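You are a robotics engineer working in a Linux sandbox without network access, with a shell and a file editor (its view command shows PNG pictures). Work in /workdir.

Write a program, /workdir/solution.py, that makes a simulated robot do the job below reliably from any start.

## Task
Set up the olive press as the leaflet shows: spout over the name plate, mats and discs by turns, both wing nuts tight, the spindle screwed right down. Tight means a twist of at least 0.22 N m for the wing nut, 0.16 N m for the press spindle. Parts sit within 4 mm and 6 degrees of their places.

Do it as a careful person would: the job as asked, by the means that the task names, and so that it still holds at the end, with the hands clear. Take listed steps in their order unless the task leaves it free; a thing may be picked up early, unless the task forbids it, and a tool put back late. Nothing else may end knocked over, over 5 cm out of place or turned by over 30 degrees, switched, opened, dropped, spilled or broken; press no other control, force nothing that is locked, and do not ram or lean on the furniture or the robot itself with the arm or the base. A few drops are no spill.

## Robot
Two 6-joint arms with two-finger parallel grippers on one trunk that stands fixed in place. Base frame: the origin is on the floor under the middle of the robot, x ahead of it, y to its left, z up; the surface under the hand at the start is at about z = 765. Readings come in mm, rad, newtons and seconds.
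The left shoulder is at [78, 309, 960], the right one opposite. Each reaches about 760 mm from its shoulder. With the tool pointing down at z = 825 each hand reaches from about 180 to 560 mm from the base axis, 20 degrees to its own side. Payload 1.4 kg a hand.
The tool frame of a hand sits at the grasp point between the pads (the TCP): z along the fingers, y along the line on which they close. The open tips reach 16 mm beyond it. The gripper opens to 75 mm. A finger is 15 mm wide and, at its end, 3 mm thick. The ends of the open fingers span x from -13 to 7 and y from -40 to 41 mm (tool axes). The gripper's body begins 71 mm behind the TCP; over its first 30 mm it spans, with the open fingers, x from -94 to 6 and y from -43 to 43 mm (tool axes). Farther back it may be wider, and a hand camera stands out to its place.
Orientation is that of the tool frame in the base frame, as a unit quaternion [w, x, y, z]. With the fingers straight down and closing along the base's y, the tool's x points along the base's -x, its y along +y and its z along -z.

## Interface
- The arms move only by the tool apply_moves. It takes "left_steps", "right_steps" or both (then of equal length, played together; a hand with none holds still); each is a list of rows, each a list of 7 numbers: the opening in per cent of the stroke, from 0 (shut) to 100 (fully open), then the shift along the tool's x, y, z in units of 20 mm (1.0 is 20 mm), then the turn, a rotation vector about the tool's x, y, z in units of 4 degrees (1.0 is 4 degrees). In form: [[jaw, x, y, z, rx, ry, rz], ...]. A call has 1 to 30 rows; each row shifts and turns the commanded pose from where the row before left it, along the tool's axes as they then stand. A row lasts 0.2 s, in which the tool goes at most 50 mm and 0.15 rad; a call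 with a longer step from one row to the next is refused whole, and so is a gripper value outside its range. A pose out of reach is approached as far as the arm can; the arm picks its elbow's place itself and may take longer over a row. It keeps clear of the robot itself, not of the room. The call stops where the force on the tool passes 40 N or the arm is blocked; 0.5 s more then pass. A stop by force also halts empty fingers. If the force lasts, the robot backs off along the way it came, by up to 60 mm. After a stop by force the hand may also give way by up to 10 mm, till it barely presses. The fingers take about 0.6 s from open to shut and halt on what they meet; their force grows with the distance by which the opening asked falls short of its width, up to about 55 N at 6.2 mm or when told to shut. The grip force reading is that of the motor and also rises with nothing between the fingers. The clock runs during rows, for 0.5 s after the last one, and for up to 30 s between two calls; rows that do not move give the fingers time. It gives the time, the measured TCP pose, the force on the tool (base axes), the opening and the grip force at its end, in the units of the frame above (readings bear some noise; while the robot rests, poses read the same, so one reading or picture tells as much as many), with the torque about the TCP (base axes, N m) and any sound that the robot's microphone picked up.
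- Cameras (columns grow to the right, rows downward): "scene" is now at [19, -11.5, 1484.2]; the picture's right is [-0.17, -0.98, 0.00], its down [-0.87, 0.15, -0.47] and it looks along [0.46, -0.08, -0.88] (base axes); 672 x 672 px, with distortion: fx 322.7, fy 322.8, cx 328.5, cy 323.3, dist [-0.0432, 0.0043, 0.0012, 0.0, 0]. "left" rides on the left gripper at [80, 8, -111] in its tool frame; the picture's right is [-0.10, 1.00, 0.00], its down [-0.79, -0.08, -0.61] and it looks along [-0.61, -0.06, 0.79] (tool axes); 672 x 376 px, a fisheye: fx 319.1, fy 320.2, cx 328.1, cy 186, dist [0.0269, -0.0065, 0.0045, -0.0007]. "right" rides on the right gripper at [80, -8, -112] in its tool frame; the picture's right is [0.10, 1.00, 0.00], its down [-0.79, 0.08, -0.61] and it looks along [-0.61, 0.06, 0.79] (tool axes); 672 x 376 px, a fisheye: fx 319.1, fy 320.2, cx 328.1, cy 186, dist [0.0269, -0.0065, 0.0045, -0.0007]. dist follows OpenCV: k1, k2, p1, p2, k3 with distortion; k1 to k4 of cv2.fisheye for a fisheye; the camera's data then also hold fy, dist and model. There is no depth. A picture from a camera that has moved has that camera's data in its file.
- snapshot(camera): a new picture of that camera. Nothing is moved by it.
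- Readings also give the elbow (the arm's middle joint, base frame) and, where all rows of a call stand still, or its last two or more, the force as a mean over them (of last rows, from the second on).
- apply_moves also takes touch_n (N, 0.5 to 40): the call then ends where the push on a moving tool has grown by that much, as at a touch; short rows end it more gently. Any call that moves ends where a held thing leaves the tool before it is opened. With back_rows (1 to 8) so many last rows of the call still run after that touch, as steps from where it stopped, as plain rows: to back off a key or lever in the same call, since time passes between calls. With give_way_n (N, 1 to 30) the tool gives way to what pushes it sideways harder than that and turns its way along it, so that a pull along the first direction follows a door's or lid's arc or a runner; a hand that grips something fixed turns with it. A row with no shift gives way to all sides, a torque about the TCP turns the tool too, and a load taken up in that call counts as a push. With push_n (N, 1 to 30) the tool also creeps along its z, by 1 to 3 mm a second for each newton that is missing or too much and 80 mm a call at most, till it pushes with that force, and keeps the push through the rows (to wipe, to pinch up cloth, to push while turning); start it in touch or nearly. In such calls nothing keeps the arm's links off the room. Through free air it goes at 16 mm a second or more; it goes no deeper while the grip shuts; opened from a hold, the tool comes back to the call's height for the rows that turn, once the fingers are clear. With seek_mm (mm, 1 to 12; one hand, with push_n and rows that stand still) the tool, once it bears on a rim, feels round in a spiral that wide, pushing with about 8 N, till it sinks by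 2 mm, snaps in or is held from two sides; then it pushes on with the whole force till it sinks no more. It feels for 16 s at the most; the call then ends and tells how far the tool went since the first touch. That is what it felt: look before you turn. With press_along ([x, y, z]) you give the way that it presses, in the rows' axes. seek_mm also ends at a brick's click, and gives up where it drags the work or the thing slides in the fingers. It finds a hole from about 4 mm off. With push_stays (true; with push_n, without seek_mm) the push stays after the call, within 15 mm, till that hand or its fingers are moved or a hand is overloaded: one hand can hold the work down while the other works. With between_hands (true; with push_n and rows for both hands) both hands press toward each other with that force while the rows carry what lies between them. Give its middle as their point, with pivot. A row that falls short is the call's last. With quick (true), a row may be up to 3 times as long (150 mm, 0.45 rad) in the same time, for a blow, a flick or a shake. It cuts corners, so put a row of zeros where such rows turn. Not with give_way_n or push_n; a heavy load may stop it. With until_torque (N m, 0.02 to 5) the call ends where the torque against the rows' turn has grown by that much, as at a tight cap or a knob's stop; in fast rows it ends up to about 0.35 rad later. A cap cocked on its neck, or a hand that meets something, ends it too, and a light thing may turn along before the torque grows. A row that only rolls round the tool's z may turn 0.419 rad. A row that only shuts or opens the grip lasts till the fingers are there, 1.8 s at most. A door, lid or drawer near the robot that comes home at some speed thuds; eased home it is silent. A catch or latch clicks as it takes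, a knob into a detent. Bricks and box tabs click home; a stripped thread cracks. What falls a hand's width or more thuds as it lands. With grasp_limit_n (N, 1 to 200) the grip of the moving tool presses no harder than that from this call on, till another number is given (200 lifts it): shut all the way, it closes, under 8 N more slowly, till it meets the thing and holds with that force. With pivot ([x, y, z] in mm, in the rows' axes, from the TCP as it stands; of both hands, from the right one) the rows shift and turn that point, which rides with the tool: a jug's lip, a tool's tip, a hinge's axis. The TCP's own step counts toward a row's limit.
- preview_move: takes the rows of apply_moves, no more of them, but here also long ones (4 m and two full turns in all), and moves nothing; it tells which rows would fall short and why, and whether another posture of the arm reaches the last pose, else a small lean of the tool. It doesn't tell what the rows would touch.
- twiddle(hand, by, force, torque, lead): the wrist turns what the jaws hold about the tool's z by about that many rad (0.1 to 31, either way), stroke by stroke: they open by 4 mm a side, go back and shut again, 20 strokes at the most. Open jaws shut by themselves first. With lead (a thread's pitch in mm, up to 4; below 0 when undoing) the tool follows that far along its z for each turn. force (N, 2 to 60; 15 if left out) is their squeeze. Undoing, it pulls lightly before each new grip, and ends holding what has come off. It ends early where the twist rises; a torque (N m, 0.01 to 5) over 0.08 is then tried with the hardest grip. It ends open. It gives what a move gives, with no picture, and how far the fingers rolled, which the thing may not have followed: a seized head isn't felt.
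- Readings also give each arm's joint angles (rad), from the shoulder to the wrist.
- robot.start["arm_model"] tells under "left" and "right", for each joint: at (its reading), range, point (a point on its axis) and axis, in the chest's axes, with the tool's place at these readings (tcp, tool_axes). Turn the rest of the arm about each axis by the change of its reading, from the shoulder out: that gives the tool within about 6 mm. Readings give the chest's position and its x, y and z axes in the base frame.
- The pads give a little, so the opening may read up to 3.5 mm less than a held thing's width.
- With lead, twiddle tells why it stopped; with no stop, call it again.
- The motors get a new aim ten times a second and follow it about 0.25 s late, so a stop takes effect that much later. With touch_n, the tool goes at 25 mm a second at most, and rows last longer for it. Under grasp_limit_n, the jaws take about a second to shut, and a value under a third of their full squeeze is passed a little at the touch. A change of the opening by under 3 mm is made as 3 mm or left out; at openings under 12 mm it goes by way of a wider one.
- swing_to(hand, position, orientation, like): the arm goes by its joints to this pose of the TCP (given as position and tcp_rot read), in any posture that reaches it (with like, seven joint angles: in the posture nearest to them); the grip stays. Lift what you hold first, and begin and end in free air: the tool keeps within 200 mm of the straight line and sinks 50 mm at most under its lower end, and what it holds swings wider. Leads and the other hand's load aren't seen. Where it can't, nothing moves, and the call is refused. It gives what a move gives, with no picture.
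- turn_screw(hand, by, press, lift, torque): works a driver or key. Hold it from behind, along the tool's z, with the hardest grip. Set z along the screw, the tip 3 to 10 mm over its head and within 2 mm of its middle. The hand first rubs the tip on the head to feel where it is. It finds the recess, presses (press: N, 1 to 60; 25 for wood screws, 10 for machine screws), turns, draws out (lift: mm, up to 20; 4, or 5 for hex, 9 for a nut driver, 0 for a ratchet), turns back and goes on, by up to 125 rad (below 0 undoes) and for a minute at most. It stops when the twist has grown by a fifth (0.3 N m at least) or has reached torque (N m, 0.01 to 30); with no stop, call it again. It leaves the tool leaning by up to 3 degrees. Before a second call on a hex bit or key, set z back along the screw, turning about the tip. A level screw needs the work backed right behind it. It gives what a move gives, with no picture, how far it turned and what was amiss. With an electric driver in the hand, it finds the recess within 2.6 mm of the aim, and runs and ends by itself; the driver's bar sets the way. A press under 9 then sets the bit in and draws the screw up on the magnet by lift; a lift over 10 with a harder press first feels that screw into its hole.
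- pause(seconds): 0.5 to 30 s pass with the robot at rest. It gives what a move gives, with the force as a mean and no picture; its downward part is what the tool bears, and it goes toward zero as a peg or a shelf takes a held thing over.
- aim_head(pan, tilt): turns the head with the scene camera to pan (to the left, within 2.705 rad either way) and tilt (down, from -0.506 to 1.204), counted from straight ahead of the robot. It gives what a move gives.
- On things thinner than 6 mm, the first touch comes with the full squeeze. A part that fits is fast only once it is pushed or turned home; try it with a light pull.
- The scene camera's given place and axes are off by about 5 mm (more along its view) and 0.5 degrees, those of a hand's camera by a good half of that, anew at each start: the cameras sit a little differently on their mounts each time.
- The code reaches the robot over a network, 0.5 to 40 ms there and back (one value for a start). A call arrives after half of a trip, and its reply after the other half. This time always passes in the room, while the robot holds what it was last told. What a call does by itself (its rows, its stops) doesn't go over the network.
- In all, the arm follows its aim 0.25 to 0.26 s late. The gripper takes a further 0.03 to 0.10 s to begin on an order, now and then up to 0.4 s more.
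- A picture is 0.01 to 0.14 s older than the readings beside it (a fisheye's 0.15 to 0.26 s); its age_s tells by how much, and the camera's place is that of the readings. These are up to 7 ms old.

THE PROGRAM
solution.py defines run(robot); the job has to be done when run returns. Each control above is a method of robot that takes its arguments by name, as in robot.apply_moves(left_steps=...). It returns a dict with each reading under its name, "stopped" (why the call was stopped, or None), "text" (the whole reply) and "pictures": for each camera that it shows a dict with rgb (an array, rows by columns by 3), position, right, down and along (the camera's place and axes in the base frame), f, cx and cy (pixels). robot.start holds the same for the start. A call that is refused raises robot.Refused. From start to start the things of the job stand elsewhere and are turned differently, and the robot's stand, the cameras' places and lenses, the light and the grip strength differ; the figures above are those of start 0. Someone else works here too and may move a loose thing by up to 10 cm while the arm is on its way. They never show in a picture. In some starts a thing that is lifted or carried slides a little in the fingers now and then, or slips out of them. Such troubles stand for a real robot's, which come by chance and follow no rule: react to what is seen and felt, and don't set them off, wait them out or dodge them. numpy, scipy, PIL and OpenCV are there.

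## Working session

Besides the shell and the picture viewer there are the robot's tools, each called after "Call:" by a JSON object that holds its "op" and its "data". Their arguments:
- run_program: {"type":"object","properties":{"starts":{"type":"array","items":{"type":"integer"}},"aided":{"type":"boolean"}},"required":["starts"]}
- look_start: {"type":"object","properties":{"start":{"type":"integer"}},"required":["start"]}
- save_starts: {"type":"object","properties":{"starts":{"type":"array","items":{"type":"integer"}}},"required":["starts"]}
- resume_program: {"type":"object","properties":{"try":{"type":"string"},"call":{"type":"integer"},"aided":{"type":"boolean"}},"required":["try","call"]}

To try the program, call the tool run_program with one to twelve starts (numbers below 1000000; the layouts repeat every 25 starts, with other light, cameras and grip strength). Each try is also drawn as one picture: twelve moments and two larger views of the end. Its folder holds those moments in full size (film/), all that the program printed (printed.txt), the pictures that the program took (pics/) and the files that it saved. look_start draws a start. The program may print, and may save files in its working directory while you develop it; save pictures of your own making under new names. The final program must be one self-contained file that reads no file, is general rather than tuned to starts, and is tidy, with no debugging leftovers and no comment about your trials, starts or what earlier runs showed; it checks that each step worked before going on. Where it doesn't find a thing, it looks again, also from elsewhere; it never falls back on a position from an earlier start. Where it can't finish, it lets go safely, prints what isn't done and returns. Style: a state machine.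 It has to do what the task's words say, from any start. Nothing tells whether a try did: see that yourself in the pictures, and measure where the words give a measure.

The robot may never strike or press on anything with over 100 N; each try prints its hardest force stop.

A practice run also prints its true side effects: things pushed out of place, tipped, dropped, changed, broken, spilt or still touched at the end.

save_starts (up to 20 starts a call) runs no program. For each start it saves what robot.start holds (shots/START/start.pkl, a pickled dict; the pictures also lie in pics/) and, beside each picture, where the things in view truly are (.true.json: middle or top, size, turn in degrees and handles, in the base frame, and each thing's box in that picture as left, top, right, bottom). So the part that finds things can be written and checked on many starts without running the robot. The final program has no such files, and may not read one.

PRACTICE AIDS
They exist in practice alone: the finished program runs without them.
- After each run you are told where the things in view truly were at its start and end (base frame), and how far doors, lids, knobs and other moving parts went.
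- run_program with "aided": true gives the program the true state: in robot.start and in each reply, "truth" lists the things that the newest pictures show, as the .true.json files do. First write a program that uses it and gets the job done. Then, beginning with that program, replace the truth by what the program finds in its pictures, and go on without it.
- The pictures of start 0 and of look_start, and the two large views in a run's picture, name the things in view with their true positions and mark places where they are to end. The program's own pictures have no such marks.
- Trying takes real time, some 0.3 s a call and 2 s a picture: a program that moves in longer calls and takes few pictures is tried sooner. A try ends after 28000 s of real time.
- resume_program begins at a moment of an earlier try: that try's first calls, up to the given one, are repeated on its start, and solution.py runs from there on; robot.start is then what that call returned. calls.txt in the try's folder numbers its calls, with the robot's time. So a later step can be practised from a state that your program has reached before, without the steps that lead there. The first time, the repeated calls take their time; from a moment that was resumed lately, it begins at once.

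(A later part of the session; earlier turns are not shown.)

Call:
{"op": "run_program", "data": {"starts": [219,221,211,212,203,216,220,200,224,204], "aided": false}}

```text
start 219: the program ran to its end; ended at 3009 s after 1187 calls; force stops 0; side effects: none; picture: runs/046_start219/film.png
truly, at the start (base frame, mm): olive press base middle [511.0, -60.0, 846.0], turned -90.0 degrees; oil pan middle [322.0, 231.0, 783.0], turned -88.0 degrees; centre pin middle [332.0, 131.0, 809.0], turned -95.0 degrees; steel disc middle [522.0, 120.0, 787.0], turned -95.0 degrees; filled olive mat middle [423.0, 129.0, 791.0], turned -95.0 degrees; steel disc middle [441.0, 227.0, 787.0], turned -95.0 degrees; filled olive mat middle [536.0, 219.0, 791.0], turned -95.0 degrees; filled olive mat middle [426.0, -238.0, 791.0], turned -91.0 degrees; cross beam middle [321.0, -240.0, 790.0], turned -101.0 degrees; pressing block middle [613.0, -363.0, 778.0], turned 120.0 degrees; wing nut middle [459.0, -328.0, 784.0], turned -162.0 degrees; wing nut middle [383.0, -385.0, 784.0], turned 89.0 degrees; press spindle middle [531.0, -250.0, 803.0], turned -81.0 degrees; press part tray middle [430.0, -308.0, 780.0], turned -91.0 degrees; press part tray middle [433.0, 193.0, 778.0], turned -95.0 degrees; wire napkin holder middle [630.0, 545.0, 811.0], turned 166.0 degrees
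truly, at the end (base frame, mm): olive press base middle [511.0, -60.0, 846.0], turned -90.0 degrees; oil pan middle [496.0, -60.0, 807.0], turned -88.0 degrees; steel disc middle [511.0, -59.0, 844.0], turned -116.0 degrees; filled olive mat middle [511.0, -58.0, 835.0], turned -159.0 degrees; steel disc middle [511.0, -59.0, 826.0], turned -118.0 degrees; filled olive mat middle [511.0, -58.0, 853.0], turned -155.0 degrees; filled olive mat middle [510.0, -59.0, 817.0], turned -132.0 degrees; cross beam middle [511.0, -60.0, 907.0], turned -90.0 degrees; pressing block middle [510.0, -60.0, 873.0], turned 90.0 degrees; wing nut middle [512.0, 15.0, 928.0], turned -159.0 degrees; wing nut middle [511.0, -135.0, 928.0], turned -167.0 degrees; press spindle middle [511.0, -60.0, 918.0], turned -110.0 degrees; press part tray middle [430.0, -308.0, 780.0], turned -91.0 degrees; press part tray middle [433.0, 193.0, 778.0], turned -95.0 degrees; wire napkin holder middle [630.0, 545.0, 811.0], turned 166.0 degrees; white napkin middle [630.0, 545.0, 778.0], its own corners [[723.0, 600.0, 777.0], [717.0, 602.0, 778.0], [718.0, 597.0, 779.0], [718.0, 595.0, 780.0]], 27% lying open
The press is set up.

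start 221: the program ran to its end; ended at 3192 s after 1253 calls; force stops 0; side effects: none; picture: runs/046_start221/film.png
truly, at the start (base frame, mm): olive press base middle [511.0, -60.0, 846.0], turned -90.0 degrees; oil pan middle [326.0, 273.0, 783.0], turned -158.0 degrees; centre pin middle [331.0, 129.0, 809.0], turned -92.0 degrees; steel disc middle [521.0, 128.0, 787.0], turned -92.0 degrees; filled olive mat middle [421.0, 131.0, 791.0], turned -92.0 degrees; steel disc middle [434.0, 231.0, 787.0], turned -92.0 degrees; filled olive mat middle [529.0, 228.0, 791.0], turned -92.0 degrees; filled olive mat middle [426.0, -238.0, 791.0], turned -91.0 degrees; cross beam middle [297.0, -358.0, 790.0], turned 64.0 degrees; pressing block middle [535.0, -347.0, 786.0], turned 68.0 degrees; wing nut middle [413.0, -302.0, 784.0], turned 29.0 degrees; wing nut middle [446.0, -386.0, 784.0], turned 43.0 degrees; press spindle middle [570.0, -219.0, 786.0], turned -64.0 degrees; press part tray middle [428.0, 196.0, 778.0], turned -92.0 degrees; press part tray middle [430.0, -308.0, 780.0], turned -91.0 degrees
truly, at the end (base frame, mm): olive press base middle [511.0, -60.0, 846.0], turned -90.0 degrees; oil pan middle [496.0, -60.0, 807.0], turned -90.0 degrees; steel disc middle [511.0, -61.0, 844.0], turned -171.0 degrees; filled olive mat middle [511.0, -60.0, 835.0], turned -112.0 degrees; steel disc middle [511.0, -60.0, 826.0], turned -162.0 degrees; filled olive mat middle [512.0, -60.0, 853.0], turned -19.0 degrees; filled olive mat middle [510.0, -61.0, 817.0], turned -52.0 degrees; cross beam middle [511.0, -60.0, 907.0], turned 90.0 degrees; pressing block middle [510.0, -59.0, 873.0], turned 137.0 degrees; wing nut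 middle [510.0, -135.0, 928.0], turned 7.0 degrees; wing nut middle [511.0, 15.0, 928.0], turned 20.0 degrees; press spindle middle [511.0, -60.0, 918.0], turned 110.0 degrees; press part tray middle [430.0, -308.0, 780.0], turned -91.0 degrees; press part tray middle [428.0, 196.0, 778.0], turned -92.0 degrees; wire napkin holder middle [630.0, 545.0, 811.0], turned 166.0 degrees; white napkin middle [630.0, 545.0, 778.0], its own corners [[723.0, 600.0, 777.0], [717.0, 602.0, 778.0], [718.0, 597.0, 779.0], [718.0, 595.0, 780.0]], 27% lying open
The press is set up.

start 211: the program ran to its end; ended at 3200 s after 1269 calls; force stops 0; side effects: none; picture: runs/046_start211/film.png
truly, at the start (base frame, mm): olive press base middle [511.0, -60.0, 846.0], turned -90.0 degrees; oil pan middle [329.0, 234.0, 783.0], turned -22.0 degrees; centre pin middle [323.0, 128.0, 809.0], turned -92.0 degrees; steel disc middle [513.0, 126.0, 787.0], turned -92.0 degrees; filled olive mat middle [413.0, 130.0, 791.0], turned -92.0 degrees; steel disc middle [427.0, 229.0, 787.0], turned -92.0 degrees; filled olive mat middle [522.0, 226.0, 791.0], turned -92.0 degrees; filled olive mat middle [426.0, -238.0, 791.0], turned -91.0 degrees; cross beam middle [291.0, -375.0, 788.0], turned 99.0 degrees; pressing block middle [636.0, -358.0, 778.0], turned -30.0 degrees; wing nut middle [392.0, -331.0, 784.0], turned 173.0 degrees; wing nut middle [381.0, -446.0, 776.0], turned -4.0 degrees; press spindle middle [531.0, -250.0, 803.0], turned -81.0 degrees; press part tray middle [430.0, -308.0, 780.0], turned -91.0 degrees; press part tray middle [421.0, 195.0, 778.0], turned -92.0 degrees; wire napkin holder middle [630.0, 545.0, 811.0], turned 166.0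 degrees
truly, at the end (base frame, mm): olive press base middle [511.0, -60.0, 846.0], turned -90.0 degrees; oil pan middle [495.0, -60.0, 807.0], turned -90.0 degrees; steel disc middle [511.0, -61.0, 826.0], turned -128.0 degrees; filled olive mat middle [511.0, -60.0, 835.0], turned -176.0 degrees; steel disc middle [510.0, -59.0, 844.0], turned 137.0 degrees; filled olive mat middle [511.0, -60.0, 853.0], turned 155.0 degrees; filled olive mat middle [511.0, -60.0, 817.0], turned -62.0 degrees; cross beam middle [510.0, -61.0, 907.0], turned -91.0 degrees; pressing block middle [510.0, -59.0, 873.0], turned 71.0 degrees; wing nut middle [511.0, 15.0, 928.0], turned -158.0 degrees; wing nut middle [511.0, -135.0, 928.0], turned 53.0 degrees; press spindle middle [510.0, -61.0, 918.0], turned -110.0 degrees; press part tray middle [430.0, -308.0, 780.0], turned -91.0 degrees; press part tray middle [421.0, 195.0, 778.0], turned -92.0 degrees; wire napkin holder middle [630.0, 545.0, 811.0], turned 166.0 degrees; white napkin middle [630.0, 545.0, 778.0], its own corners [[723.0, 600.0, 777.0], [717.0, 602.0, 778.0], [718.0, 597.0, 779.0], [718.0, 595.0, 780.0]], 27% lying open
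The press is set up.

start 212: the program ran to its end; ended at 3176 s after 1271 calls; force stops 0; side effects: none; picture: runs/046_start212/film.png
truly, at the start (base frame, mm): olive press base middle [511.0, -60.0, 846.0], turned -90.0 degrees; oil pan middle [336.0, 237.0, 783.0], turned -18.0 degrees; centre pin middle [338.0, 131.0, 809.0], turned -88.0 degrees; steel disc middle [528.0, 143.0, 787.0], turned -88.0 degrees; filled olive mat middle [428.0, 140.0, 791.0], turned -88.0 degrees; steel disc middle [434.0, 240.0, 787.0], turned -88.0 degrees; filled olive mat middle [529.0, 243.0, 791.0], turned -88.0 degrees; filled olive mat middle [426.0, -238.0, 791.0], turned -91.0 degrees; cross beam middle [262.0, -371.0, 782.0], turned -88.0 degrees; pressing block middle [529.0, -357.0, 786.0], turned -91.0 degrees; wing nut middle [478.0, -301.0, 784.0], turned -170.0 degrees; wing nut middle [378.0, -360.0, 784.0], turned 169.0 degrees; press spindle middle [531.0, -250.0, 803.0], turned -81.0 degrees; press part tray middle [430.0, -308.0, 780.0], turned -91.0 degrees; press part tray middle [430.0, 205.0, 778.0], turned -88.0 degrees; wire napkin holder middle [630.0, 545.0, 811.0], turned 166.0 degrees
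truly, at the end (base frame, mm): olive press base middle [511.0, -60.0, 846.0], turned -90.0 degrees; oil pan middle [496.0, -60.0, 807.0], turned -90.0 degrees; steel disc middle [511.0, -60.0, 844.0], turned -120.0 degrees; filled olive mat middle [511.0, -60.0, 835.0], turned -81.0 degrees; steel disc middle [511.0, -61.0, 826.0], turned 153.0 degrees; filled olive mat middle [511.0, -60.0, 853.0], turned 153.0 degrees; filled olive mat middle [511.0, -60.0, 817.0], turned -111.0 degrees; cross beam middle [510.0, -61.0, 907.0], turned 90.0 degrees; pressing block middle [510.0, -59.0, 873.0], turned 19.0 degrees; wing nut middle [511.0, 15.0, 928.0], turned -160.0 degrees; wing nut middle [511.0, -135.0, 928.0], turned -179.0 degrees; press spindle middle [510.0, -61.0, 918.0], turned -111.0 degrees; press part tray middle [430.0, -308.0, 780.0], turned -91.0 degrees; press part tray middle [430.0, 205.0, 778.0], turned -88.0 degrees; wire napkin holder middle [630.0, 545.0, 811.0], turned 166.0 degrees; white napkin middle [630.0, 545.0, 778.0], its own corners [[723.0, 600.0, 777.0], [717.0, 602.0, 778.0], [718.0, 597.0, 779.0], [718.0, 595.0, 780.0]], 27% lying open
The press is set up.

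start 203: the program ran to its end; ended at 3527 s after 1348 calls; force stops 0; side effects: none; picture: runs/046_start203/film.png
truly, at the start (base frame, mm): olive press base middle [511.0, -60.0, 846.0], turned -90.0 degrees; oil pan middle [349.0, 230.0, 783.0], turned -21.0 degrees; centre pin middle [345.0, 124.0, 809.0], turned -91.0 degrees; steel disc middle [535.0, 125.0, 787.0], turned -91.0 degrees; filled olive mat middle [435.0, 127.0, 791.0], turned -91.0 degrees; steel disc middle [447.0, 227.0, 787.0], turned -91.0 degrees; filled olive mat middle [542.0, 225.0, 791.0], turned -91.0 degrees; filled olive mat middle [426.0, -238.0, 791.0], turned -91.0 degrees; cross beam middle [251.0, -340.0, 781.0], turned -92.0 degrees; pressing block middle [529.0, -357.0, 786.0], turned -91.0 degrees; wing nut middle [392.0, -327.0, 784.0], turned 99.0 degrees; wing nut middle [406.0, -395.0, 784.0], turned -112.0 degrees; press spindle middle [531.0, -250.0, 803.0], turned -81.0 degrees; press part tray middle [430.0, -308.0, 780.0], turned -91.0 degrees; press part tray middle [441.0, 192.0, 778.0], turned -91.0 degrees; wire napkin holder middle [630.0, 545.0, 811.0], turned 166.0 degrees
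truly, at the end (base frame, mm): olive press base middle [511.0, -60.0, 846.0], turned -90.0 degrees; oil pan middle [497.0, -61.0, 807.0], turned -87.0 degrees; steel disc middle [512.0, -60.0, 844.0], turned -72.0 degrees; filled olive mat middle [512.0, -60.0, 835.0], turned -72.0 degrees; steel disc middle [512.0, -59.0, 826.0], turned -14.0 degrees; filled olive mat middle [512.0, -60.0, 853.0], turned -72.0 degrees; filled olive mat middle [511.0, -59.0, 817.0], turned -30.0 degrees; cross beam middle [512.0, -61.0, 907.0], turned -90.0 degrees; pressing block middle [513.0, -59.0, 873.0], turned -3.0 degrees; wing nut middle [511.0, -135.0, 928.0], turned 57.0 degrees; wing nut middle [511.0, 15.0, 928.0], turned -109.0 degrees; press spindle middle [511.0, -60.0, 916.0], turned -120.0 degrees; press part tray middle [430.0, -308.0, 780.0], turned -91.0 degrees; press part tray middle [441.0, 192.0, 778.0], turned -91.0 degrees; wire napkin holder middle [630.0, 545.0, 811.0], turned 166.0 degrees; white napkin middle [630.0, 545.0, 778.0], its own corners [[723.0, 600.0, 777.0], [717.0, 602.0, 778.0], [718.0, 597.0, 779.0], [718.0, 595.0, 780.0]], 27% lying open
Setback with the beam: it does not go onto the base.
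Setback with the beam: it does not go onto the base.
Setback with the spindle: it does not go onto the beam.
Setback with the spindle: it does not go onto the beam.
Setback with the spindle: it cannot be put anywhere as it is held.
Setback with the spindle: it cannot be put anywhere as it is held.
Setback with the spindle: it cannot be put anywhere as it is held.
Setback with the spindle: it cannot be put anywhere as it is held.
Setback with the spindle: it cannot be put anywhere as it is held.
Setback with the spindle: it cannot be put anywhere as it is held.
Setback with the spindle: it cannot be put anywhere as it is held.
Setback with the spindle: it cannot be put anywhere as it is held.
Setback with the spindle: it cannot be put anywhere as it is held.
Setback with the spindle: it cannot be put anywhere as it is held.
Setback with the spindle: it cannot be put anywhere as it is held.
Setback with the spindle: it cannot be put anywhere as it is held.
Not done: spindle.

start 216: the program ran to its end; ended at 3573 s after 1379 calls; force stops 0; side effects: none; picture: runs/046_start216/film.png
truly, at the start (base frame, mm): olive press base middle [552.0, -14.0, 846.0], turned -89.0 degrees; oil pan middle [358.0, 249.0, 784.0], turned -98.0 degrees; centre pin middle [378.0, 175.0, 809.0], turned -91.0 degrees; steel disc middle [569.0, 175.0, 787.0], turned -91.0 degrees; filled olive mat middle [469.0, 177.0, 791.0], turned -91.0 degrees; steel disc middle [481.0, 277.0, 787.0], turned -91.0 degrees; filled olive mat middle [576.0, 275.0, 791.0], turned -91.0 degrees; filled olive mat middle [476.0, -188.0, 791.0], turned -91.0 degrees; cross beam middle [340.0, -275.0, 789.0], turned 75.0 degrees; pressing block middle [579.0, -307.0, 786.0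], turned -91.0 degrees; wing nut middle [492.0, -263.0, 784.0], turned 58.0 degrees; wing nut middle [478.0, -326.0, 784.0], turned 9.0 degrees; press spindle middle [581.0, -200.0, 803.0], turned -81.0 degrees; press part tray middle [480.0, -258.0, 780.0], turned -91.0 degrees; press part tray middle [475.0, 242.0, 778.0], turned -91.0 degrees
truly, at the end (base frame, mm): olive press base middle [552.0, -14.0, 846.0], turned -89.0 degrees; oil pan middle [537.0, -15.0, 807.0], turned -87.0 degrees; steel disc middle [552.0, -15.0, 826.0], turned -72.0 degrees; filled olive mat middle [553.0, -13.0, 835.0], turned -42.0 degrees; steel disc middle [553.0, -14.0, 844.0], turned -151.0 degrees; filled olive mat middle [552.0, -13.0, 853.0], turned -28.0 degrees; filled olive mat middle [553.0, -14.0, 817.0], turned -141.0 degrees; cross beam middle [551.0, -14.0, 907.0], turned 91.0 degrees; pressing block middle [552.0, -13.0, 873.0], turned 28.0 degrees; wing nut middle [551.0, 61.0, 928.0], turned 22.0 degrees; wing nut middle [553.0, -89.0, 928.0], turned 53.0 degrees; press spindle middle [551.0, -14.0, 918.0], turned -120.0 degrees; press part tray middle [480.0, -258.0, 780.0], turned -91.0 degrees; press part tray middle [475.0, 242.0, 778.0], turned -91.0 degrees
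The press is set up.

start 220: the program ran to its end; ended at 3137 s after 1242 calls; force stops 0; side effects: none; picture: runs/046_start220/film.png
truly, at the start (base frame, mm): olive press base middle [511.0, -60.0, 846.0], turned -90.0 degrees; oil pan middle [344.0, 241.0, 783.0], turned -23.0 degrees; centre pin middle [336.0, 136.0, 809.0], turned -93.0 degrees; steel disc middle [526.0, 129.0, 787.0], turned -93.0 degrees; filled olive mat middle [426.0, 135.0, 791.0], turned -93.0 degrees; steel disc middle [442.0, 234.0, 787.0], turned -93.0 degrees; filled olive mat middle [537.0, 229.0, 791.0], turned -93.0 degrees; filled olive mat middle [426.0, -238.0, 791.0], turned -91.0 degrees; cross beam middle [293.0, -290.0, 787.0], turned -93.0 degrees; pressing block middle [529.0, -357.0, 786.0], turned -91.0 degrees; wing nut middle [494.0, -264.0, 784.0], turned -126.0 degrees; wing nut middle [466.0, -382.0, 784.0], turned -55.0 degrees; press spindle middle [567.0, -201.0, 786.0], turned -55.0 degrees; press part tray middle [430.0, -308.0, 780.0], turned -91.0 degrees; press part tray middle [435.0, 200.0, 778.0], turned -93.0 degrees; wire napkin holder middle [630.0, 545.0, 811.0], turned 166.0 degrees
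truly, at the end (base frame, mm): olive press base middle [511.0, -60.0, 846.0], turned -90.0 degrees; oil pan middle [497.0, -60.0, 807.0], turned -90.0 degrees; steel disc middle [512.0, -60.0, 826.0], turned -126.0 degrees; filled olive mat middle [511.0, -60.0, 835.0], turned -171.0 degrees; steel disc middle [512.0, -60.0, 844.0], turned 174.0 degrees; filled olive mat middle [510.0, -60.0, 853.0], turned -164.0 degrees; filled olive mat middle [511.0, -59.0, 817.0], turned -30.0 degrees; cross beam middle [511.0, -59.0, 907.0], turned -90.0 degrees; pressing block middle [512.0, -60.0, 873.0], turned -49.0 degrees; wing nut middle [511.0, -135.0, 928.0], turned -122.0 degrees; wing nut middle [511.0, 15.0, 928.0], turned 23.0 degrees; press spindle middle [511.0, -59.0, 918.0], turned 130.0 degrees; press part tray middle [430.0, -308.0, 780.0], turned -91.0 degrees; press part tray middle [435.0, 200.0, 778.0], turned -93.0 degrees; wire napkin holder middle [630.0, 545.0, 811.0], turned 166.0 degrees; white napkin middle [630.0, 545.0, 778.0], its own corners [[723.0, 600.0, 777.0], [717.0, 602.0, 778.0], [718.0, 597.0, 779.0], [718.0, 595.0, 780.0]], 27% lying open
The press is set up.

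start 200: the program ran to its end; ended at 3223 s after 1262 calls; force stops 0; side effects: none; picture: runs/046_start200/film.png
truly, at the start (base frame, mm): olive press base middle [511.0, -60.0, 846.0], turned -90.0 degrees; oil pan middle [345.0, 235.0, 783.0], turned -18.0 degrees; centre pin middle [346.0, 129.0, 809.0], turned -88.0 degrees; steel disc middle [536.0, 140.0, 787.0], turned -88.0 degrees; filled olive mat middle [436.0, 136.0, 791.0], turned -88.0 degrees; steel disc middle [443.0, 237.0, 787.0], turned -88.0 degrees; filled olive mat middle [538.0, 240.0, 791.0], turned -88.0 degrees; filled olive mat middle [426.0, -238.0, 791.0], turned -91.0 degrees; cross beam middle [330.0, -306.0, 791.0], turned -91.0 degrees; pressing block middle [529.0, -357.0, 786.0], turned -91.0 degrees; wing nut middle [415.0, -316.0, 784.0], turned -21.0 degrees; wing nut middle [392.0, -364.0, 784.0], turned 168.0 degrees; press spindle middle [571.0, -277.0, 786.0], turned -128.0 degrees; press part tray middle [430.0, -308.0, 780.0], turned -91.0 degrees; press part tray middle [439.0, 202.0, 778.0], turned -88.0 degrees; wire napkin holder middle [630.0, 545.0, 811.0], turned 166.0 degrees
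truly, at the end (base frame, mm): olive press base middle [511.0, -60.0, 846.0], turned -90.0 degrees; oil pan middle [496.0, -60.0, 807.0], turned -91.0 degrees; steel disc middle [511.0, -61.0, 826.0], turned -128.0 degrees; filled olive mat middle [512.0, -60.0, 835.0], turned -140.0 degrees; steel disc middle [512.0, -61.0, 844.0], turned -73.0 degrees; filled olive mat middle [512.0, -61.0, 853.0], turned 160.0 degrees; filled olive mat middle [512.0, -60.0, 817.0], turned -57.0 degrees; cross beam middle [512.0, -61.0, 907.0], turned -90.0 degrees; pressing block middle [512.0, -60.0, 873.0], turned -37.0 degrees; wing nut middle [511.0, 15.0, 928.0], turned 26.0 degrees; wing nut middle [511.0, -135.0, 928.0], turned -176.0 degrees; press spindle middle [512.0, -61.0, 918.0], turned 170.0 degrees; press part tray middle [430.0, -308.0, 780.0], turned -91.0 degrees; press part tray middle [439.0, 202.0, 778.0], turned -88.0 degrees; wire napkin holder middle [630.0, 545.0, 811.0], turned 166.0 degrees; white napkin middle [630.0, 545.0, 778.0], its own corners [[723.0, 600.0, 777.0], [717.0, 602.0, 778.0], [718.0, 597.0, 779.0], [718.0, 595.0, 780.0]], 27% lying open
Setback with the disc: stopped in row 7 (left hand): the held thing left the tool; the commanded pose is now the measured one.
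Setback with the disc: stopped in row 6 (left hand): the held thing left the tool; the commanded pose is now the measured one.
The press is set up.

start 224: the program ran to its end; ended at 3219 s after 1251 calls; force stops 0; side effects: none; picture: runs/046_start224/film.png
truly, at the start (base frame, mm): olive press base middle [511.0, -60.0, 846.0], turned -90.0 degrees; oil pan middle [333.0, 230.0, 783.0], turned -19.0 degrees; centre pin middle [333.0, 123.0, 809.0], turned -89.0 degrees; steel disc middle [523.0, 132.0, 787.0], turned -89.0 degrees; filled olive mat middle [423.0, 130.0, 791.0], turned -89.0 degrees; steel disc middle [431.0, 230.0, 787.0], turned -89.0 degrees; filled olive mat middle [526.0, 232.0, 791.0], turned -89.0 degrees; filled olive mat middle [426.0, -238.0, 791.0], turned -91.0 degrees; cross beam middle [299.0, -332.0, 790.0], turned -76.0 degrees; pressing block middle [529.0, -357.0, 786.0], turned -91.0 degrees; wing nut middle [419.0, -343.0, 784.0], turned -168.0 degrees; wing nut middle [440.0, -411.0, 784.0], turned -24.0 degrees; press spindle middle [532.0, -225.0, 803.0], turned -28.0 degrees; press part tray middle [430.0, -308.0, 780.0], turned -91.0 degrees; press part tray middle [427.0, 195.0, 778.0], turned -89.0 degrees; wire napkin holder middle [630.0, 545.0, 811.0], turned 166.0 degrees
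truly, at the end (base frame, mm): olive press base middle [511.0, -60.0, 846.0], turned -90.0 degrees; oil pan middle [496.0, -60.0, 807.0], turned -87.0 degrees; steel disc middle [510.0, -59.0, 826.0], turned -61.0 degrees; filled olive mat middle [512.0, -60.0, 835.0], turned -169.0 degrees; steel disc middle [511.0, -60.0, 844.0], turned 154.0 degrees; filled olive mat middle [511.0, -61.0, 853.0], turned 172.0 degrees; filled olive mat middle [510.0, -60.0, 817.0], turned -29.0 degrees; cross beam middle [510.0, -59.0, 907.0], turned 90.0 degrees; pressing block middle [511.0, -59.0, 873.0], turned -31.0 degrees; wing nut middle [511.0, 15.0, 928.0], turned -161.0 degrees; wing nut middle [511.0, -135.0, 928.0], turned 52.0 degrees; press spindle middle [510.0, -59.0, 918.0], turned 62.0 degrees; press part tray middle [430.0, -308.0, 780.0], turned -91.0 degrees; press part tray middle [426.0, 195.0, 778.0], turned -89.0 degrees; wire napkin holder middle [630.0, 545.0, 811.0], turned 166.0 degrees; white napkin middle [630.0, 545.0, 778.0], its own corners [[723.0, 600.0, 777.0], [717.0, 602.0, 778.0], [718.0, 597.0, 779.0], [718.0, 595.0, 780.0]], 27% lying open
The press is set up.

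start 204: the program ran to its end; ended at 3148 s after 1253 calls; force stops 0; side effects: none; picture: runs/046_start204/film.png
truly, at the start (base frame, mm): olive press base middle [511.0, -60.0, 846.0], turned -90.0 degrees; oil pan middle [347.0, 224.0, 783.0], turned -20.0 degrees; centre pin middle [345.0, 118.0, 809.0], turned -90.0 degrees; steel disc middle [535.0, 124.0, 787.0], turned -90.0 degrees; filled olive mat middle [435.0, 124.0, 791.0], turned -90.0 degrees; steel disc middle [445.0, 224.0, 787.0], turned -90.0 degrees; filled olive mat middle [540.0, 224.0, 791.0], turned -90.0 degrees; filled olive mat middle [426.0, -238.0, 791.0], turned -91.0 degrees; cross beam middle [330.0, -306.0, 791.0], turned -91.0 degrees; pressing block middle [529.0, -357.0, 786.0], turned -91.0 degrees; wing nut middle [445.0, -375.0, 784.0], turned 144.0 degrees; wing nut middle [395.0, -408.0, 785.0], turned 77.0 degrees; press spindle middle [564.0, -261.0, 785.0], turned -5.0 degrees; press part tray middle [430.0, -308.0, 780.0], turned -91.0 degrees; press part tray middle [440.0, 189.0, 778.0], turned -90.0 degrees; wire napkin holder middle [630.0, 545.0, 811.0], turned 166.0 degrees
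truly, at the end (base frame, mm): olive press base middle [511.0, -60.0, 846.0], turned -90.0 degrees; oil pan middle [496.0, -61.0, 807.0], turned -88.0 degrees; steel disc middle [512.0, -61.0, 826.0], turned -89.0 degrees; filled olive mat middle [510.0, -60.0, 835.0], turned -141.0 degrees; steel disc middle [512.0, -60.0, 844.0], turned 129.0 degrees; filled olive mat middle [510.0, -60.0, 853.0], turned 170.0 degrees; filled olive mat middle [511.0, -60.0, 817.0], turned -62.0 degrees; cross beam middle [511.0, -60.0, 907.0], turned -90.0 degrees; pressing block middle [511.0, -60.0, 873.0], turned 38.0 degrees; wing nut middle [511.0, -135.0, 928.0], turned -177.0 degrees; wing nut middle [511.0, 15.0, 928.0], turned -159.0 degrees; press spindle middle [511.0, -60.0, 918.0], turned 101.0 degrees; press part tray middle [430.0, -308.0, 780.0], turned -91.0 degrees; press part tray middle [440.0, 189.0, 778.0], turned -90.0 degrees; wire napkin holder middle [630.0, 545.0, 811.0], turned 166.0 degrees; white napkin middle [630.0, 545.0, 778.0], its own corners [[723.0, 600.0, 777.0], [717.0, 602.0, 778.0], [718.0, 597.0, 779.0], [718.0, 595.0, 780.0]], 27% lying open
The press is set up.
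```

```bash
cd /workdir && ls runs/046_start203 && ls runs/046_start203/pics | wc -l && ls runs/046_start203/film && tail -150 runs/046_start203/calls.txt | cut -c1-220
```

```text
calls.txt
film
film.png
pics
printed.txt
solution.py
360
00_0s.png
01_98s.png
02_161s.png
03_323s.png
04_626s.png
05_866s.png
06_1190s.png
07_1469s.png
08_2014s.png
09_2752s.png
10_3055s.png
11_3527s.png
1199 3100.0 s apply_moves
1200 3101.6 s swing_to
1201 3104.1 s apply_moves
1202 3104.2 s snapshot
1203 3104.7 s snapshot
1204 3106.0 s apply_moves
1205 3109.2 s apply_moves
1206 3112.3 s apply_moves
1207 3115.4 s apply_moves
1208 3118.6 s apply_moves
1209 3121.5 s apply_moves
1210 3124.3 s apply_moves
1211 3129.2 s apply_moves
1212 3133.2 s apply_moves
1213 3134.5 s apply_moves
1214 3139.1 s apply_moves
1215 3139.1 s snapshot
1216 3139.8 s snapshot
1217 3141.1 s apply_moves
1218 3144.2 s apply_moves
1219 3147.3 s apply_moves
1220 3150.5 s apply_moves
1221 3153.6 s apply_moves
1222 3156.6 s apply_moves
1223 3159.3 s apply_moves
1224 3164.3 s apply_moves
1225 3168.2 s apply_moves
1226 3169.6 s apply_moves
1227 3174.2 s apply_moves
1228 3175.6 s swing_to
1229 3178.2 s apply_moves
1230 3178.2 s snapshot
1231 3178.8 s snapshot
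1232 3180.0 s apply_moves
1233 3183.2 s apply_moves
1234 3186.3 s apply_moves
1235 3189.4 s apply_moves
1236 3192.6 s apply_moves
1237 3195.5 s apply_moves
1238 3198.3 s apply_moves
1239 3203.2 s apply_moves
1240 3207.2 s apply_moves
1241 3208.3 s apply_moves
1242 3212.9 s apply_moves
1243 3212.9 s snapshot
1244 3213.6 s snapshot
1245 3214.8 s apply_moves
1246 3217.9 s apply_moves
1247 3221.1 s apply_moves
1248 3224.2 s apply_moves
1249 3227.3 s apply_moves
1250 3230.3 s apply_moves
1251 3233.0 s apply_moves
1252 3238.0 s apply_moves
1253 3242.0 s apply_moves
1254 3243.3 s apply_moves
1255 3247.9 s apply_moves
1256 3248.7 s swing_to
1257 3253.7 s apply_moves
1258 3254.4 s swing_to
1259 3255.9 s apply_moves
1260 3257.5 s swing_to
1261 3261.6 s apply_moves
1262 3261.7 s snapshot
1263 3262.3 s snapshot
1264 3263.4 s apply_moves
1265 3266.6 s apply_moves
1266 3269.7 s apply_moves
1267 3272.9 s apply_moves
1268 3276.0 s apply_moves
1269 3279.0 s apply_moves
1270 3281.7 s apply_moves
1271 3286.7 s apply_moves
1272 3290.6 s apply_moves
1273 3292.0 s apply_moves
1274 3296.5 s apply_moves
1275 3296.6 s snapshot
1276 3297.2 s snapshot
1277 3298.6 s apply_moves
1278 3301.7 s apply_moves
1279 3304.9 s apply_moves
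1280 3308.0 s apply_moves
1281 3311.1 s apply_moves
1282 3314.1 s apply_moves
1283 3316.8 s apply_moves
1284 3321.8 s apply_moves
1285 3325.7 s apply_moves
1286 3327.1 s apply_moves
1287 3331.6 s apply_moves
1288 3333.7 s swing_to
1289 3335.3 s apply_moves
1290 3335.3 s snapshot
1291 3335.9 s snapshot
1292 3345.9 s apply_moves
1293 3349.1 s apply_moves
1294 3352.2 s apply_moves
1295 3355.3 s apply_moves
1296 3358.5 s apply_moves
1297 3361.4 s apply_moves
1298 3364.2 s apply_moves
1299 3369.1 s apply_moves
1300 3373.1 s apply_moves
1301 3374.2 s apply_moves
1302 3378.8 s apply_moves
1303 3378.8 s snapshot
1304 3379.5 s snapshot
1305 3387.5 s apply_moves
1306 3390.7 s apply_moves
1307 3393.8 s apply_moves
1308 3396.9 s apply_moves
1309 3400.1 s apply_moves
1310 3403.0 s apply_moves
1311 3405.8 s apply_moves
1312 3410.7 s apply_moves
1313 3414.7 s apply_moves
1314 3415.8 s apply_moves
1315 3420.4 s apply_moves
1316 3421.7 s swing_to
1317 3423.2 s apply_moves
1318 3423.3 s snapshot
1319 3424.0 s snapshot
1320 3425.3 s apply_moves
1321 3428.5 s apply_moves
1322 3431.6 s apply_moves
1323 3434.8 s apply_moves
1324 3437.9 s apply_moves
1325 3440.9 s apply_moves
1326 3443.6 s apply_moves
1327 3448.6 s apply_moves
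1328 3452.5 s apply_moves
1329 3453.7 s apply_moves
1330 3458.2 s apply_moves
1331 3458.2 s snapshot
1332 3458.9 s snapshot
1333 3460.2 s apply_moves
1334 3463.4 s apply_moves
1335 3466.5 s apply_moves
1336 3469.7 s apply_moves
1337 3472.8 s apply_moves
1338 3475.8 s apply_moves
1339 3478.5 s apply_moves
1340 3483.5 s apply_moves
1341 3487.4 s apply_moves
1342 3488.6 s apply_moves
1343 3493.1 s apply_moves
1344 3516.5 s apply_moves
1345 3517.3 s swing_to
1346 3522.0 s apply_moves
1347 3522.8 s swing_to
1348 3526.9 s apply_moves
```

View /workdir/runs/046_start203/film.png

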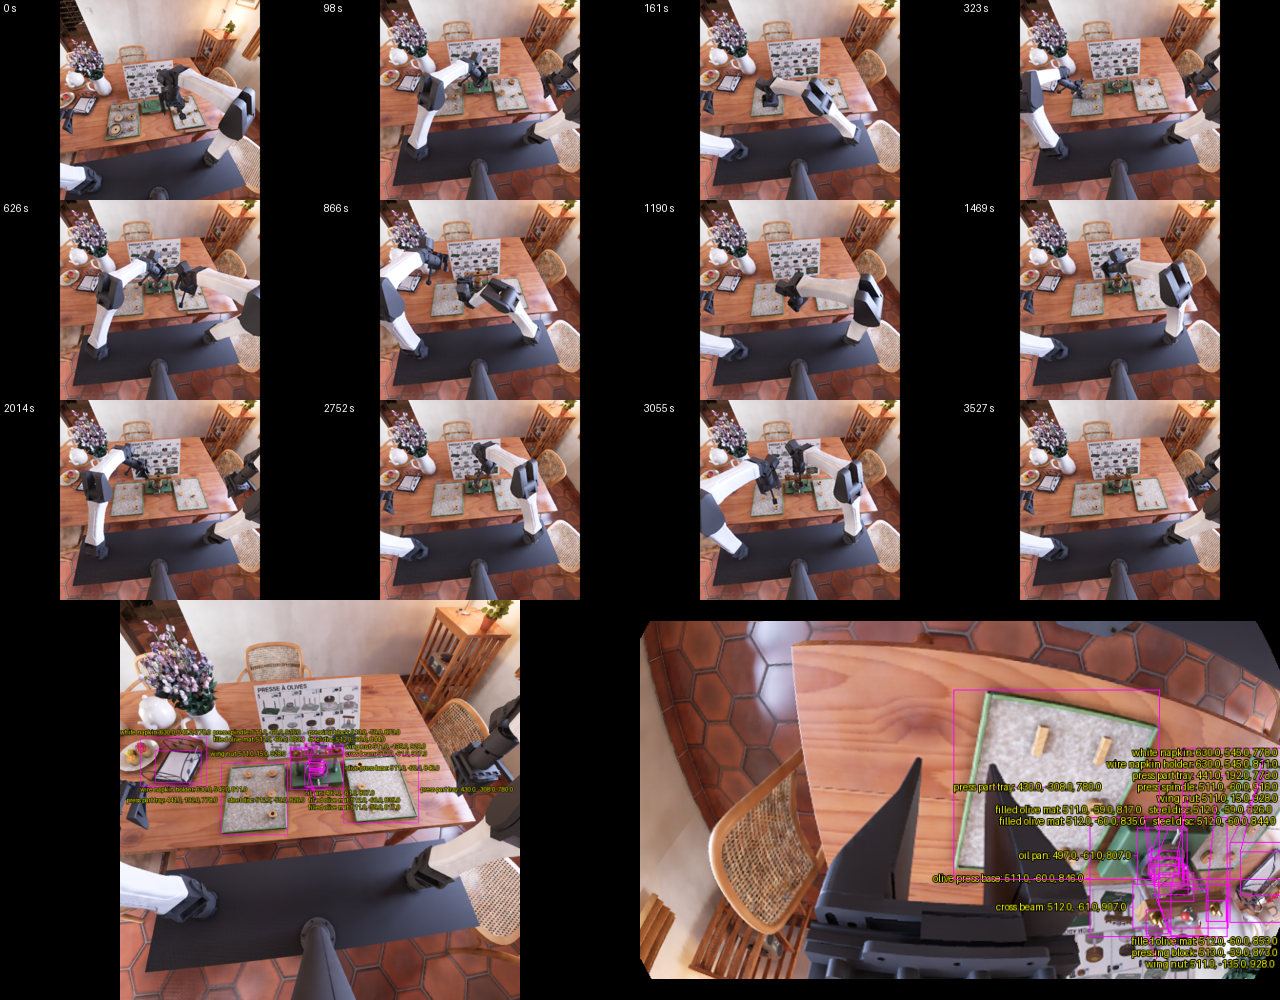

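```bash
cd /workdir && cat src/80_job.py
```

```text
# ------------------------------------------------------------------ the state machine

MOST_TRIES = 14


class Job:
    """Each state is a method that does one thing, checks it and returns the next state."""

    def __init__(self, robot):
        right, left = Arm(robot, "right"), Arm(robot, "left")
        right.other, left.other = left, right
        self.robot, self.world = robot, World([right, left])
        # A fit or a plan with nothing to go by ends in one of the last two.
        self.hitches = (Setback, robot.Refused, ValueError, IndexError)
        self.base, self.fitted, self.lost = None, [], []
        self.part = self.hold = self.release = self.berth = self.search = self.view = self.errand = None
        self.astray, self.regrip, self.snug, self.strokes, self.sweep = True, False, False, 0, 0.0
        self.troubles = self.picks = 0

    def run(self):
        state = self.survey
        while state:
            try:
                state = state()
            except self.hitches as trouble:
                print("Setback with the %s: %s." % (self.step.name, trouble))
                self.troubles += 1
                state = self.recover if self.troubles < MOST_TRIES else self.finish

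    # -------------------------------------------------------------- what the states share

    @property
    def step(self):
        return STEPS[len(self.fitted)]

    @property
    def seat(self):
        return self.base.T @ pose(p=(0, self.step.y, self.step.z))

    @property
    def receiver(self):
        return next(b for b in (self.base, *self.fitted) if b.name == self.step.onto)

    @property
    def mouth(self):
        """Where the part's foot enters, as a shift from its seat."""
        return apply(self.receiver.T, (0, self.step.y, self.step.mouth)) - self.seat[:3, 3]

    @property
    def target(self):
        """The pose in which the held part is to come to rest."""
        return self.berth.body.T @ self.hold.turn

    @property
    def unscrewed(self):
        """How far the nut or the spindle has still to go down."""
        return self.part.p[2] - self.seat[2, 3] + THREADS[self.part.name].length

    def loose(self, *names):
        return [b for b in self.world.named(*names) if b not in self.fitted]

    def missing(self, name):
        return sum(step.name == name for step in STEPS) - len(self.world.named(name))

    def room(self, arm, reserved=()):
        """What the arm keeps clear of, with the other arm as it stands and at the tool poses reserved for it."""
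        postures = [arm.other.q] + [arm.other.joints(T)[0] for T in reserved]
        robot = [TRUNK] + [b for q in postures for b in arm.other.bulk(q)]
        return Room([b for b in self.world.bodies if b.holder is not arm] + robot)

    def park(self, arm):
        T = pose(DOWN_POSE, shoulder(arm.hand) * [1, 1.55, 1] + [195, 0, 30])
        if np.linalg.norm(arm.aim[:3, 3] - T[:3, 3]) > 40:
            travel(arm, self.room(arm), T)

    def go(self, arm, T):
        self.errand = arm, T
        self.park(arm.other)
        travel(arm, self.room(arm), T)

    def look(self, arm, twist=0):
        doubtful = [b for b in [self.part] + [self.receiver] * (self.step.onto == "pin") if b in self.world.bodies]
        self.view = self.world.look(arm, doubtful, twist)
        if any(self.view.refutes(b, 80) for b in self.world.named("tray", "base")):
            self.astray = True
            raise Setback("the base or a tray is not where it was")
        return self.view

    def plan(self, body):
        return plan_move(self.world, body, self.seat, (self.step.drop, self.mouth[2] + HOVER))

    def lose(self, body):
        """Forgets where a part is and begins a search round the places where it was lost."""
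        if body.holder:
            self.world.detach(body.holder, np.eye(6))
        self.world.remove(body)
        self.lost.append(body)
        self.seek(self.lost)

    def seek(self, lost=()):
        name = self.step.name
        shifts = [0 * UP, self.mouth] + [-thread.length * UP for thread in [THREADS.get(name)] if thread]
        self.search = Search(self.world, lost, {name: self.seat[:3, 3] + shifts})

    def watch(self, arm, slip=1.0):
        """Finds how the part lies in the fingers now."""
        body = arm.held
        if arm.opening < self.hold.grip.width - 8:
            raise Setback("it has slipped out of the fingers")
        for size in (slip, 4.0):
            self.world.loosen(body, slippage(arm.grip, size))
            if not self.look(arm, PARTS[body.name].twist).refutes(body, 30):
                break
        return self.view

    def call_helper(self, helper, reserved=()):
        """Sets the idle arm's camera to look at the mouth from the side, from a new place, if there is room for it."""
        side = np.sign(shoulder(helper.hand)[1])
        target = apply(self.seat, (0, side * POST_Y * (self.step.name == "beam"), 0)) + self.mouth
        now, sight = (helper.T @ helper.mount)[:3, 3], unit((target - (helper.other.T @ helper.other.mount)[:3, 3]) * [1, 1, 0])

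        def drawback(eye):
            alike = (unit((eye - target) * [1, 1, 0]) @ sight) ** 2 + (np.linalg.norm(eye - now) < 70)
            return np.linalg.norm(eye - target) + 0.3 * eye[2] + 300 * alike

        eyes = [around(target, side * bearing, rise, distance)
                for distance in (250, 300, 350) for bearing in range(112, 180, 12) for rise in (20, 30, 42)]
        helper.set_jaws(STROKE)
        for T in itertools.islice(vantages(helper, self.room(helper, reserved), target, sorted(eyes, key=drawback)), 4):
            with contextlib.suppress(Setback):
                return travel(helper, self.room(helper), T)

    def accept(self, body):
        self.fitted.append(body)
        self.lost.clear()
        self.strokes = self.troubles = self.picks = 0
        for arm in self.world.arms:
            arm.mishaps.clear()

    def unsettle(self, lean):
        """Allows for what handling may have shifted on the press; given a lean, takes the pin as upright within so many degrees."""
        self.world.loosen(self.base, spread(0.3, 0, 0, 0.2))
        for body, step in zip(self.fitted, STEPS):
            self.world.loosen(body, spread(0.7, 0.2, 0.4, 0.4))
            if body.name == "pin" and lean:
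                body.T = raised(self.fitted[0].T, step.z - STEPS[0].z)
                self.world.add(body, spread(0.6, 0.3, lean, 1))

    def study(self, arm, tray):
        """Learns the arm's errors, and which tray this is, from two pictures that also serve the search."""
        side, views = np.sign(shoulder(arm.hand)[1]), []
        for x, y, z, heading in ((-170, 30, 170, 0), (-30, 70, 165, -15)):
            self.go(arm, grasp(tray.p + (x, side * y, z), side * heading, 0))
            views.append(self.world.look(arm))
        best = likeliest(views, [Body("tray", shape, tray.T @ turn) for shape in TRAYS for turn in TWOFOLD], [])
        tray.shape, tray.T, self.view = best.shape, best.T, views[1]
        self.world.absorb(arm, views[1], [tray])
        fit(views[0], [tray.copy()], block_diag(spread(2, 2, 0.5, 0.5), FIXED))
        return views

    # -------------------------------------------------------------- states

    def survey(self):
        """Finds the base, the trays and the leaflet, and has each arm study its tray."""
        world = self.world
        for arm in world.arms:
            self.park(arm)
        for pan, tilt in ((-0.12, 1.05), (0.15, 0.9), (-0.4, 1.2)):
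            self.robot.aim_head(pan=pan, tilt=tilt)
            found = find_furniture(View(self.robot.snapshot(camera="scene")["pictures"]["scene"]))
            if found:
                break
        else:
            raise Setback("the base and the trays are not in view")
        for body in world.bodies:
            if not body.holder:
                world.remove(body)
        world.add_all(*found)
        trays = sorted(world.named("tray"), key=lambda b: b.p[1])
        views = [view for arm, tray in zip(world.arms, trays) for view in self.study(arm, tray)]
        before, self.base, self.astray = self.base, world.named("base")[0], False
        for body in self.fitted + [self.part] * bool(self.strokes):
            body.T = self.base.T @ inv(before.T) @ body.T
            world.add(body, spread(2, 0.5, 1, 2))
        self.seek()
        for view in views:
            self.search.add(view)
        return self.choose

    def choose(self):
        """Decides what comes next."""
        if len(self.fitted) == len(STEPS):
            return self.finish
        if self.astray:
            return self.survey
        if self.search:
            return self.locate
        if self.strokes:
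            return self.reach
        if self.part and self.part.holder:
            return self.carry
        if self.picks >= MOST_TRIES:
            return self.finish
        loose = self.loose(self.step.name)
        if not loose:
            self.seek()
            return self.locate
        in_the_way = [b for b in loose if np.linalg.norm((b.p - self.base.p)[:2]) < 100]
        (_, legs), self.part = min(((self.plan(b), b) for b in in_the_way or loose), key=lambda choice: choice[0][0])
        if not legs:
            self.lose(self.part)
            raise Setback("no grip takes it to its seat")
        self.hold = legs[0][0][1]
        return self.pick

    def locate(self):
        """Looks for the missing parts in the pictures so far, and takes one more from elsewhere."""
        for name in PARTS:
            self.search.find(name, self.missing(name), max(1, (self.troubles - 1) * (name == self.step.name)))
        if not any(map(self.missing, PARTS)) or len(self.search.eyes) > 11:
            self.search.find(self.step.name, int(not self.loose(self.step.name)), 0.05)
            self.search = None
            self.astray = not self.loose(self.step.name)
            if self.astray:
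                raise Setback("it is nowhere to be seen")
            return self.choose
        for arm, T in self.search.overlooks(self.view):
            if not arm.held and Room(self.world.bodies).hand_gap(T, STROKE) > 25:
                self.go(arm, T)
                arm.set_jaws(STROKE)
                self.search.add(self.look(arm))
                return self.locate
        self.astray = True
        raise Setback("no place is left to look from")

    def pick(self):
        """Checks that the part still lies there, takes it and lifts it clear."""
        body, hold, arm, part = self.part, self.hold, self.hold.arm, PARTS[self.part.name]
        body.T = body.T @ hold.turn
        planned = body.T @ hold.grip.T
        arm.set_jaws(hold.opening)
        self.go(arm, hold.back(planned))
        self.world.loosen(body, spread(2, 0.4, 1, 3))
        if not self.look(arm).confirms(body):
            self.lose(body)
            raise Setback("it is not where it was")
        x = difference(body.T @ hold.grip.T, planned)
        if np.linalg.norm(x[:3]) > 5 or np.degrees(np.linalg.norm(x[3:])) > 9:
            raise Setback("it lies otherwise than it seemed")
        rise = lift_height(Room(self.world.others(body)), body)
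        close_on(hold, body.T @ hold.grip.T, part.squeeze)
        grip = pose_in_fingers(arm, body, hold.grip)
        self.world.attach(body, arm, grip, slippage(grip, 0.5))
        arm.weight, self.regrip, self.picks = part.weight, False, self.picks + 1
        arm.relax()
        arm.line(raised(arm.aim, rise), 4.0, shake=0.3)
        self.watch(arm, 1.5)
        return self.carry

    def carry(self):
        """Brings the held part over its seat, or over a free spot where it can be gripped anew."""
        arm = self.part.holder
        legs = not self.regrip and self.plan(self.part)[1] or plan_move(self.world, self.part)[1]
        if not legs:
            raise Setback("it cannot be put anywhere as it is held")
        self.berth, self.hold = legs[0][1]
        self.go(arm, raised(self.target, self.berth.rises[1]) @ inv(arm.grip))
        return self.fit if np.linalg.norm(self.berth.body.p - self.seat[:3, 3]) < 15 else self.set_down

    def set_down(self):
        """Puts the held part down on a free spot."""
        arm, drop = self.part.holder, self.berth.rises[0]
        self.watch(arm)
        arm.line(raised(self.target, drop - 1) @ inv(arm.grip), 3.0, shake=0.6)
        self.world.detach(arm, spread(2, 1.5, 4, 5))
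        self.part.T = raised(self.part.T, -drop)
        let_go(self.hold)
        tipping = self.part.name == "nut" and tilt_of(self.part.T) > 15
        if tipping or not self.look(arm).confirms(self.part):
            self.lose(self.part)
        return self.choose

    def fit(self):
        """Lines the part up with both cameras, lowers it onto its seat and lets it go."""
        body, arm, step = self.part, self.part.holder, self.step
        ends = [self.target @ turn @ inv(arm.grip) for turn in headings(-FIRST_TURN * (body.name in THREADS), 1, 30)]
        for attempt, (lean, twist) in enumerate(((0, 0), (0, 0), (5, 0), (5, 1), (1, -1), (5, 0))):
            if attempt % 2 == 0:
                self.call_helper(arm.other, ends + [self.hold.back(T) for T in ends])
            self.unsettle(lean)
            views = {arm: self.watch(arm), arm.other: self.look(arm.other)}
            if body.name in SLENDER or not all(view.confirms(body, 0.45) for view in views.values()):
                self.world.refind(body, views)
            seated = raised(self.seat, step.drop) @ turned(np.radians(twist)) @ self.hold.turn @ inv(arm.grip)
            mouth = self.mouth - step.drop * UP + rot_z(2.4 * attempt) @ [0.5 * np.sqrt(max(attempt - 1, 0)), 0, 0]
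            arm.line(moved(seated, mouth + 8 * UP))
            arm.settle(moved(seated, mouth + 3.5 * UP), 0.5)
            if lower_into(arm, seated, mouth) and (body.name not in THREADS or start_thread(arm, THREADS[body.name].lead)):
                self.world.detach(arm, spread(1.5, 2, 2, 2))
                body.T = raised(body.T, -step.drop)
                let_go(self.hold)
                return self.inspect
            arm.relax()
            arm.line(raised(arm.aim, mouth[2] + 9 - arm.miss(seated)[2]), 4.0)
            arm.line(moved(seated, mouth + 9 * UP), shake=0.6)
        raise Setback("it does not go onto the " + step.onto)

    def inspect(self):
        """Measures how the part sits."""
        body, arm = self.part, self.hold.arm
        self.unsettle(0.7)
        if body.name == "pin":
            body.T = self.seat
            self.world.add(body, spread(0.8, 1.5, 1, 1))
        views = [self.look(a, PARTS[body.name].twist) for a in (arm.other, arm)]
        if not any(view.confirms(body) for view in views):
            self.lose(body)
            raise Setback("it is not on its seat")
        if body.name in THREADS:
            self.strokes, self.snug = 1, False
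            return self.choose
        off = inv(self.seat) @ body.T
        shift = np.linalg.norm(off[:3, 3] * [1, 1, 0.8])
        turn = max(abs(np.degrees(yaw_of(off))) * (body.name == "pan"), tilt_of(off) * (0.3 if body.name == "pin" else 0.7))
        # Mats and discs lean along with the pin, until the block sets it upright.
        if shift > (5.5 if self.step.drop and abs(off[2, 3]) < 3.5 else 3.2) or turn > 4:
            raise Setback("it sits %.1f mm and %.1f degrees off" % (shift, turn))
        self.accept(body)
        return self.choose

    def reach(self):
        """Chooses the next stroke for the nut or the spindle, and checks from there how it stands on its thread."""
        body, thread, world = self.part, THREADS[self.part.name], self.world
        body.T = turned(yaw_of(body.T), [*self.seat[:2, 3], body.p[2]])
        berth = Berth(world.arms, Room(world.others(body)), body.copy(turned(0, self.seat[:3, 3] - thread.length * UP)),
                      thread.grips, ROUND, (max(self.unscrewed - 3, 0), max(self.unscrewed, 0) + 2))
        busy = self.hold.arm
        self.hold, self.release, self.sweep = plan_stroke(
            berth, yaw_of(body.T), lambda arm, grip: 40 * (arm is not busy) + 250 * self.snug * (1 - grip.firmness))
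        arm = self.hold.arm
        body.T = planned = body.T @ self.hold.turn
        arm.set_jaws(self.hold.opening)
        self.go(arm, self.hold.back(planned @ self.hold.grip.T))
        world.loosen(body, spread(0.4, 0.6, 0.3, 5))
        if self.snug or not self.look(arm, 24).confirms(body, 0.48):
            self.look(arm, 88)
        if not self.view.confirms(body):
            world.loosen(body, spread(1, 2, 1, 5))
            self.call_helper(arm.other)
            if not self.look(arm.other, 88).confirms(body):
                self.strokes = 0
                self.lose(body)
                raise Setback("it does not show on its thread")
        self.strokes += 1
        if self.strokes > 70:
            raise Setback("it does not come tight")
        behind = np.degrees(wrap(yaw_of(body.T) - yaw_of(planned)))
        self.sweep += behind
        return self.screw if abs(behind) < 10 else self.reach

    def screw(self):
        """Gives the nut or the spindle one stroke, and tightens it once it has come down."""
        body, thread, arm = self.part, THREADS[self.part.name], self.hold.arm
        body.T = turned(yaw_of(body.T), [*self.seat[:2, 3], body.p[2]])
        self.park(arm.other)
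        close_on(self.hold, body.T @ self.hold.grip.T, 22)
        arm.relax()
        before, firm, tight = arm.T, self.hold.grip.firmness > 0, False
        if not (self.snug and firm):
            self.snug = not run_down(arm, body.p, self.sweep, thread.lead)
        rest = self.sweep + np.degrees(yaw_of(arm.T @ inv(before)))
        if self.snug and firm:
            tight, self.snug = tighten(arm, body.p, rest, thread.torque), rest < 60
        gone = yaw_of(arm.T @ inv(before))
        body.T = raised(body.T @ turned(gone), thread.lead * gone / (2 * np.pi))
        let_go(self.release if rest < self.sweep / 2 else self.hold)
        if tight and self.unscrewed > 3:
            raise Setback("it is tight %.0f mm before it is down" % self.unscrewed)
        if tight:
            self.accept(body)
        if not self.snug:
            self.troubles = 0
        return self.choose

    def recover(self):
        """Opens the fingers unless they hold a part, and notes where things keep going wrong."""
        if self.errand and self.troubles > 1:
            self.errand[0].mishaps.append(self.errand[1])
        for arm in self.world.arms:
            if arm.held and arm.opening < self.hold.grip.width - 8:
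                self.lose(arm.held)
            if not arm.held and arm.jaw == 0:
                arm.set_jaws(min(max(arm.opening + 10, self.hold.opening), STROKE))
        self.regrip |= self.troubles % 2 == 0
        if self.troubles % 3 == 0 and self.part in self.loose(self.step.name) and not (self.part.holder or self.strokes):
            self.lose(self.part)
        return self.choose

    def finish(self):
        """Puts down what is held, takes the hands clear and tells what is left undone."""
        self.regrip = True
        with contextlib.suppress(*self.hitches):
            if self.part and self.part.holder:
                self.carry()
                self.set_down()
        for arm in self.world.arms:
            with contextlib.suppress(*self.hitches):
                arm.set_jaws(max(arm.jaw, min(arm.opening + 10, STROKE)))
                if arm.held:
                    self.lose(arm.held)
                self.park(arm)
        undone = [step.name for step in STEPS[len(self.fitted):]]
        print("Not done: %s." % ", ".join(undone) if undone else "The press is set up.")


def run(robot):
    Job(robot).run()
```

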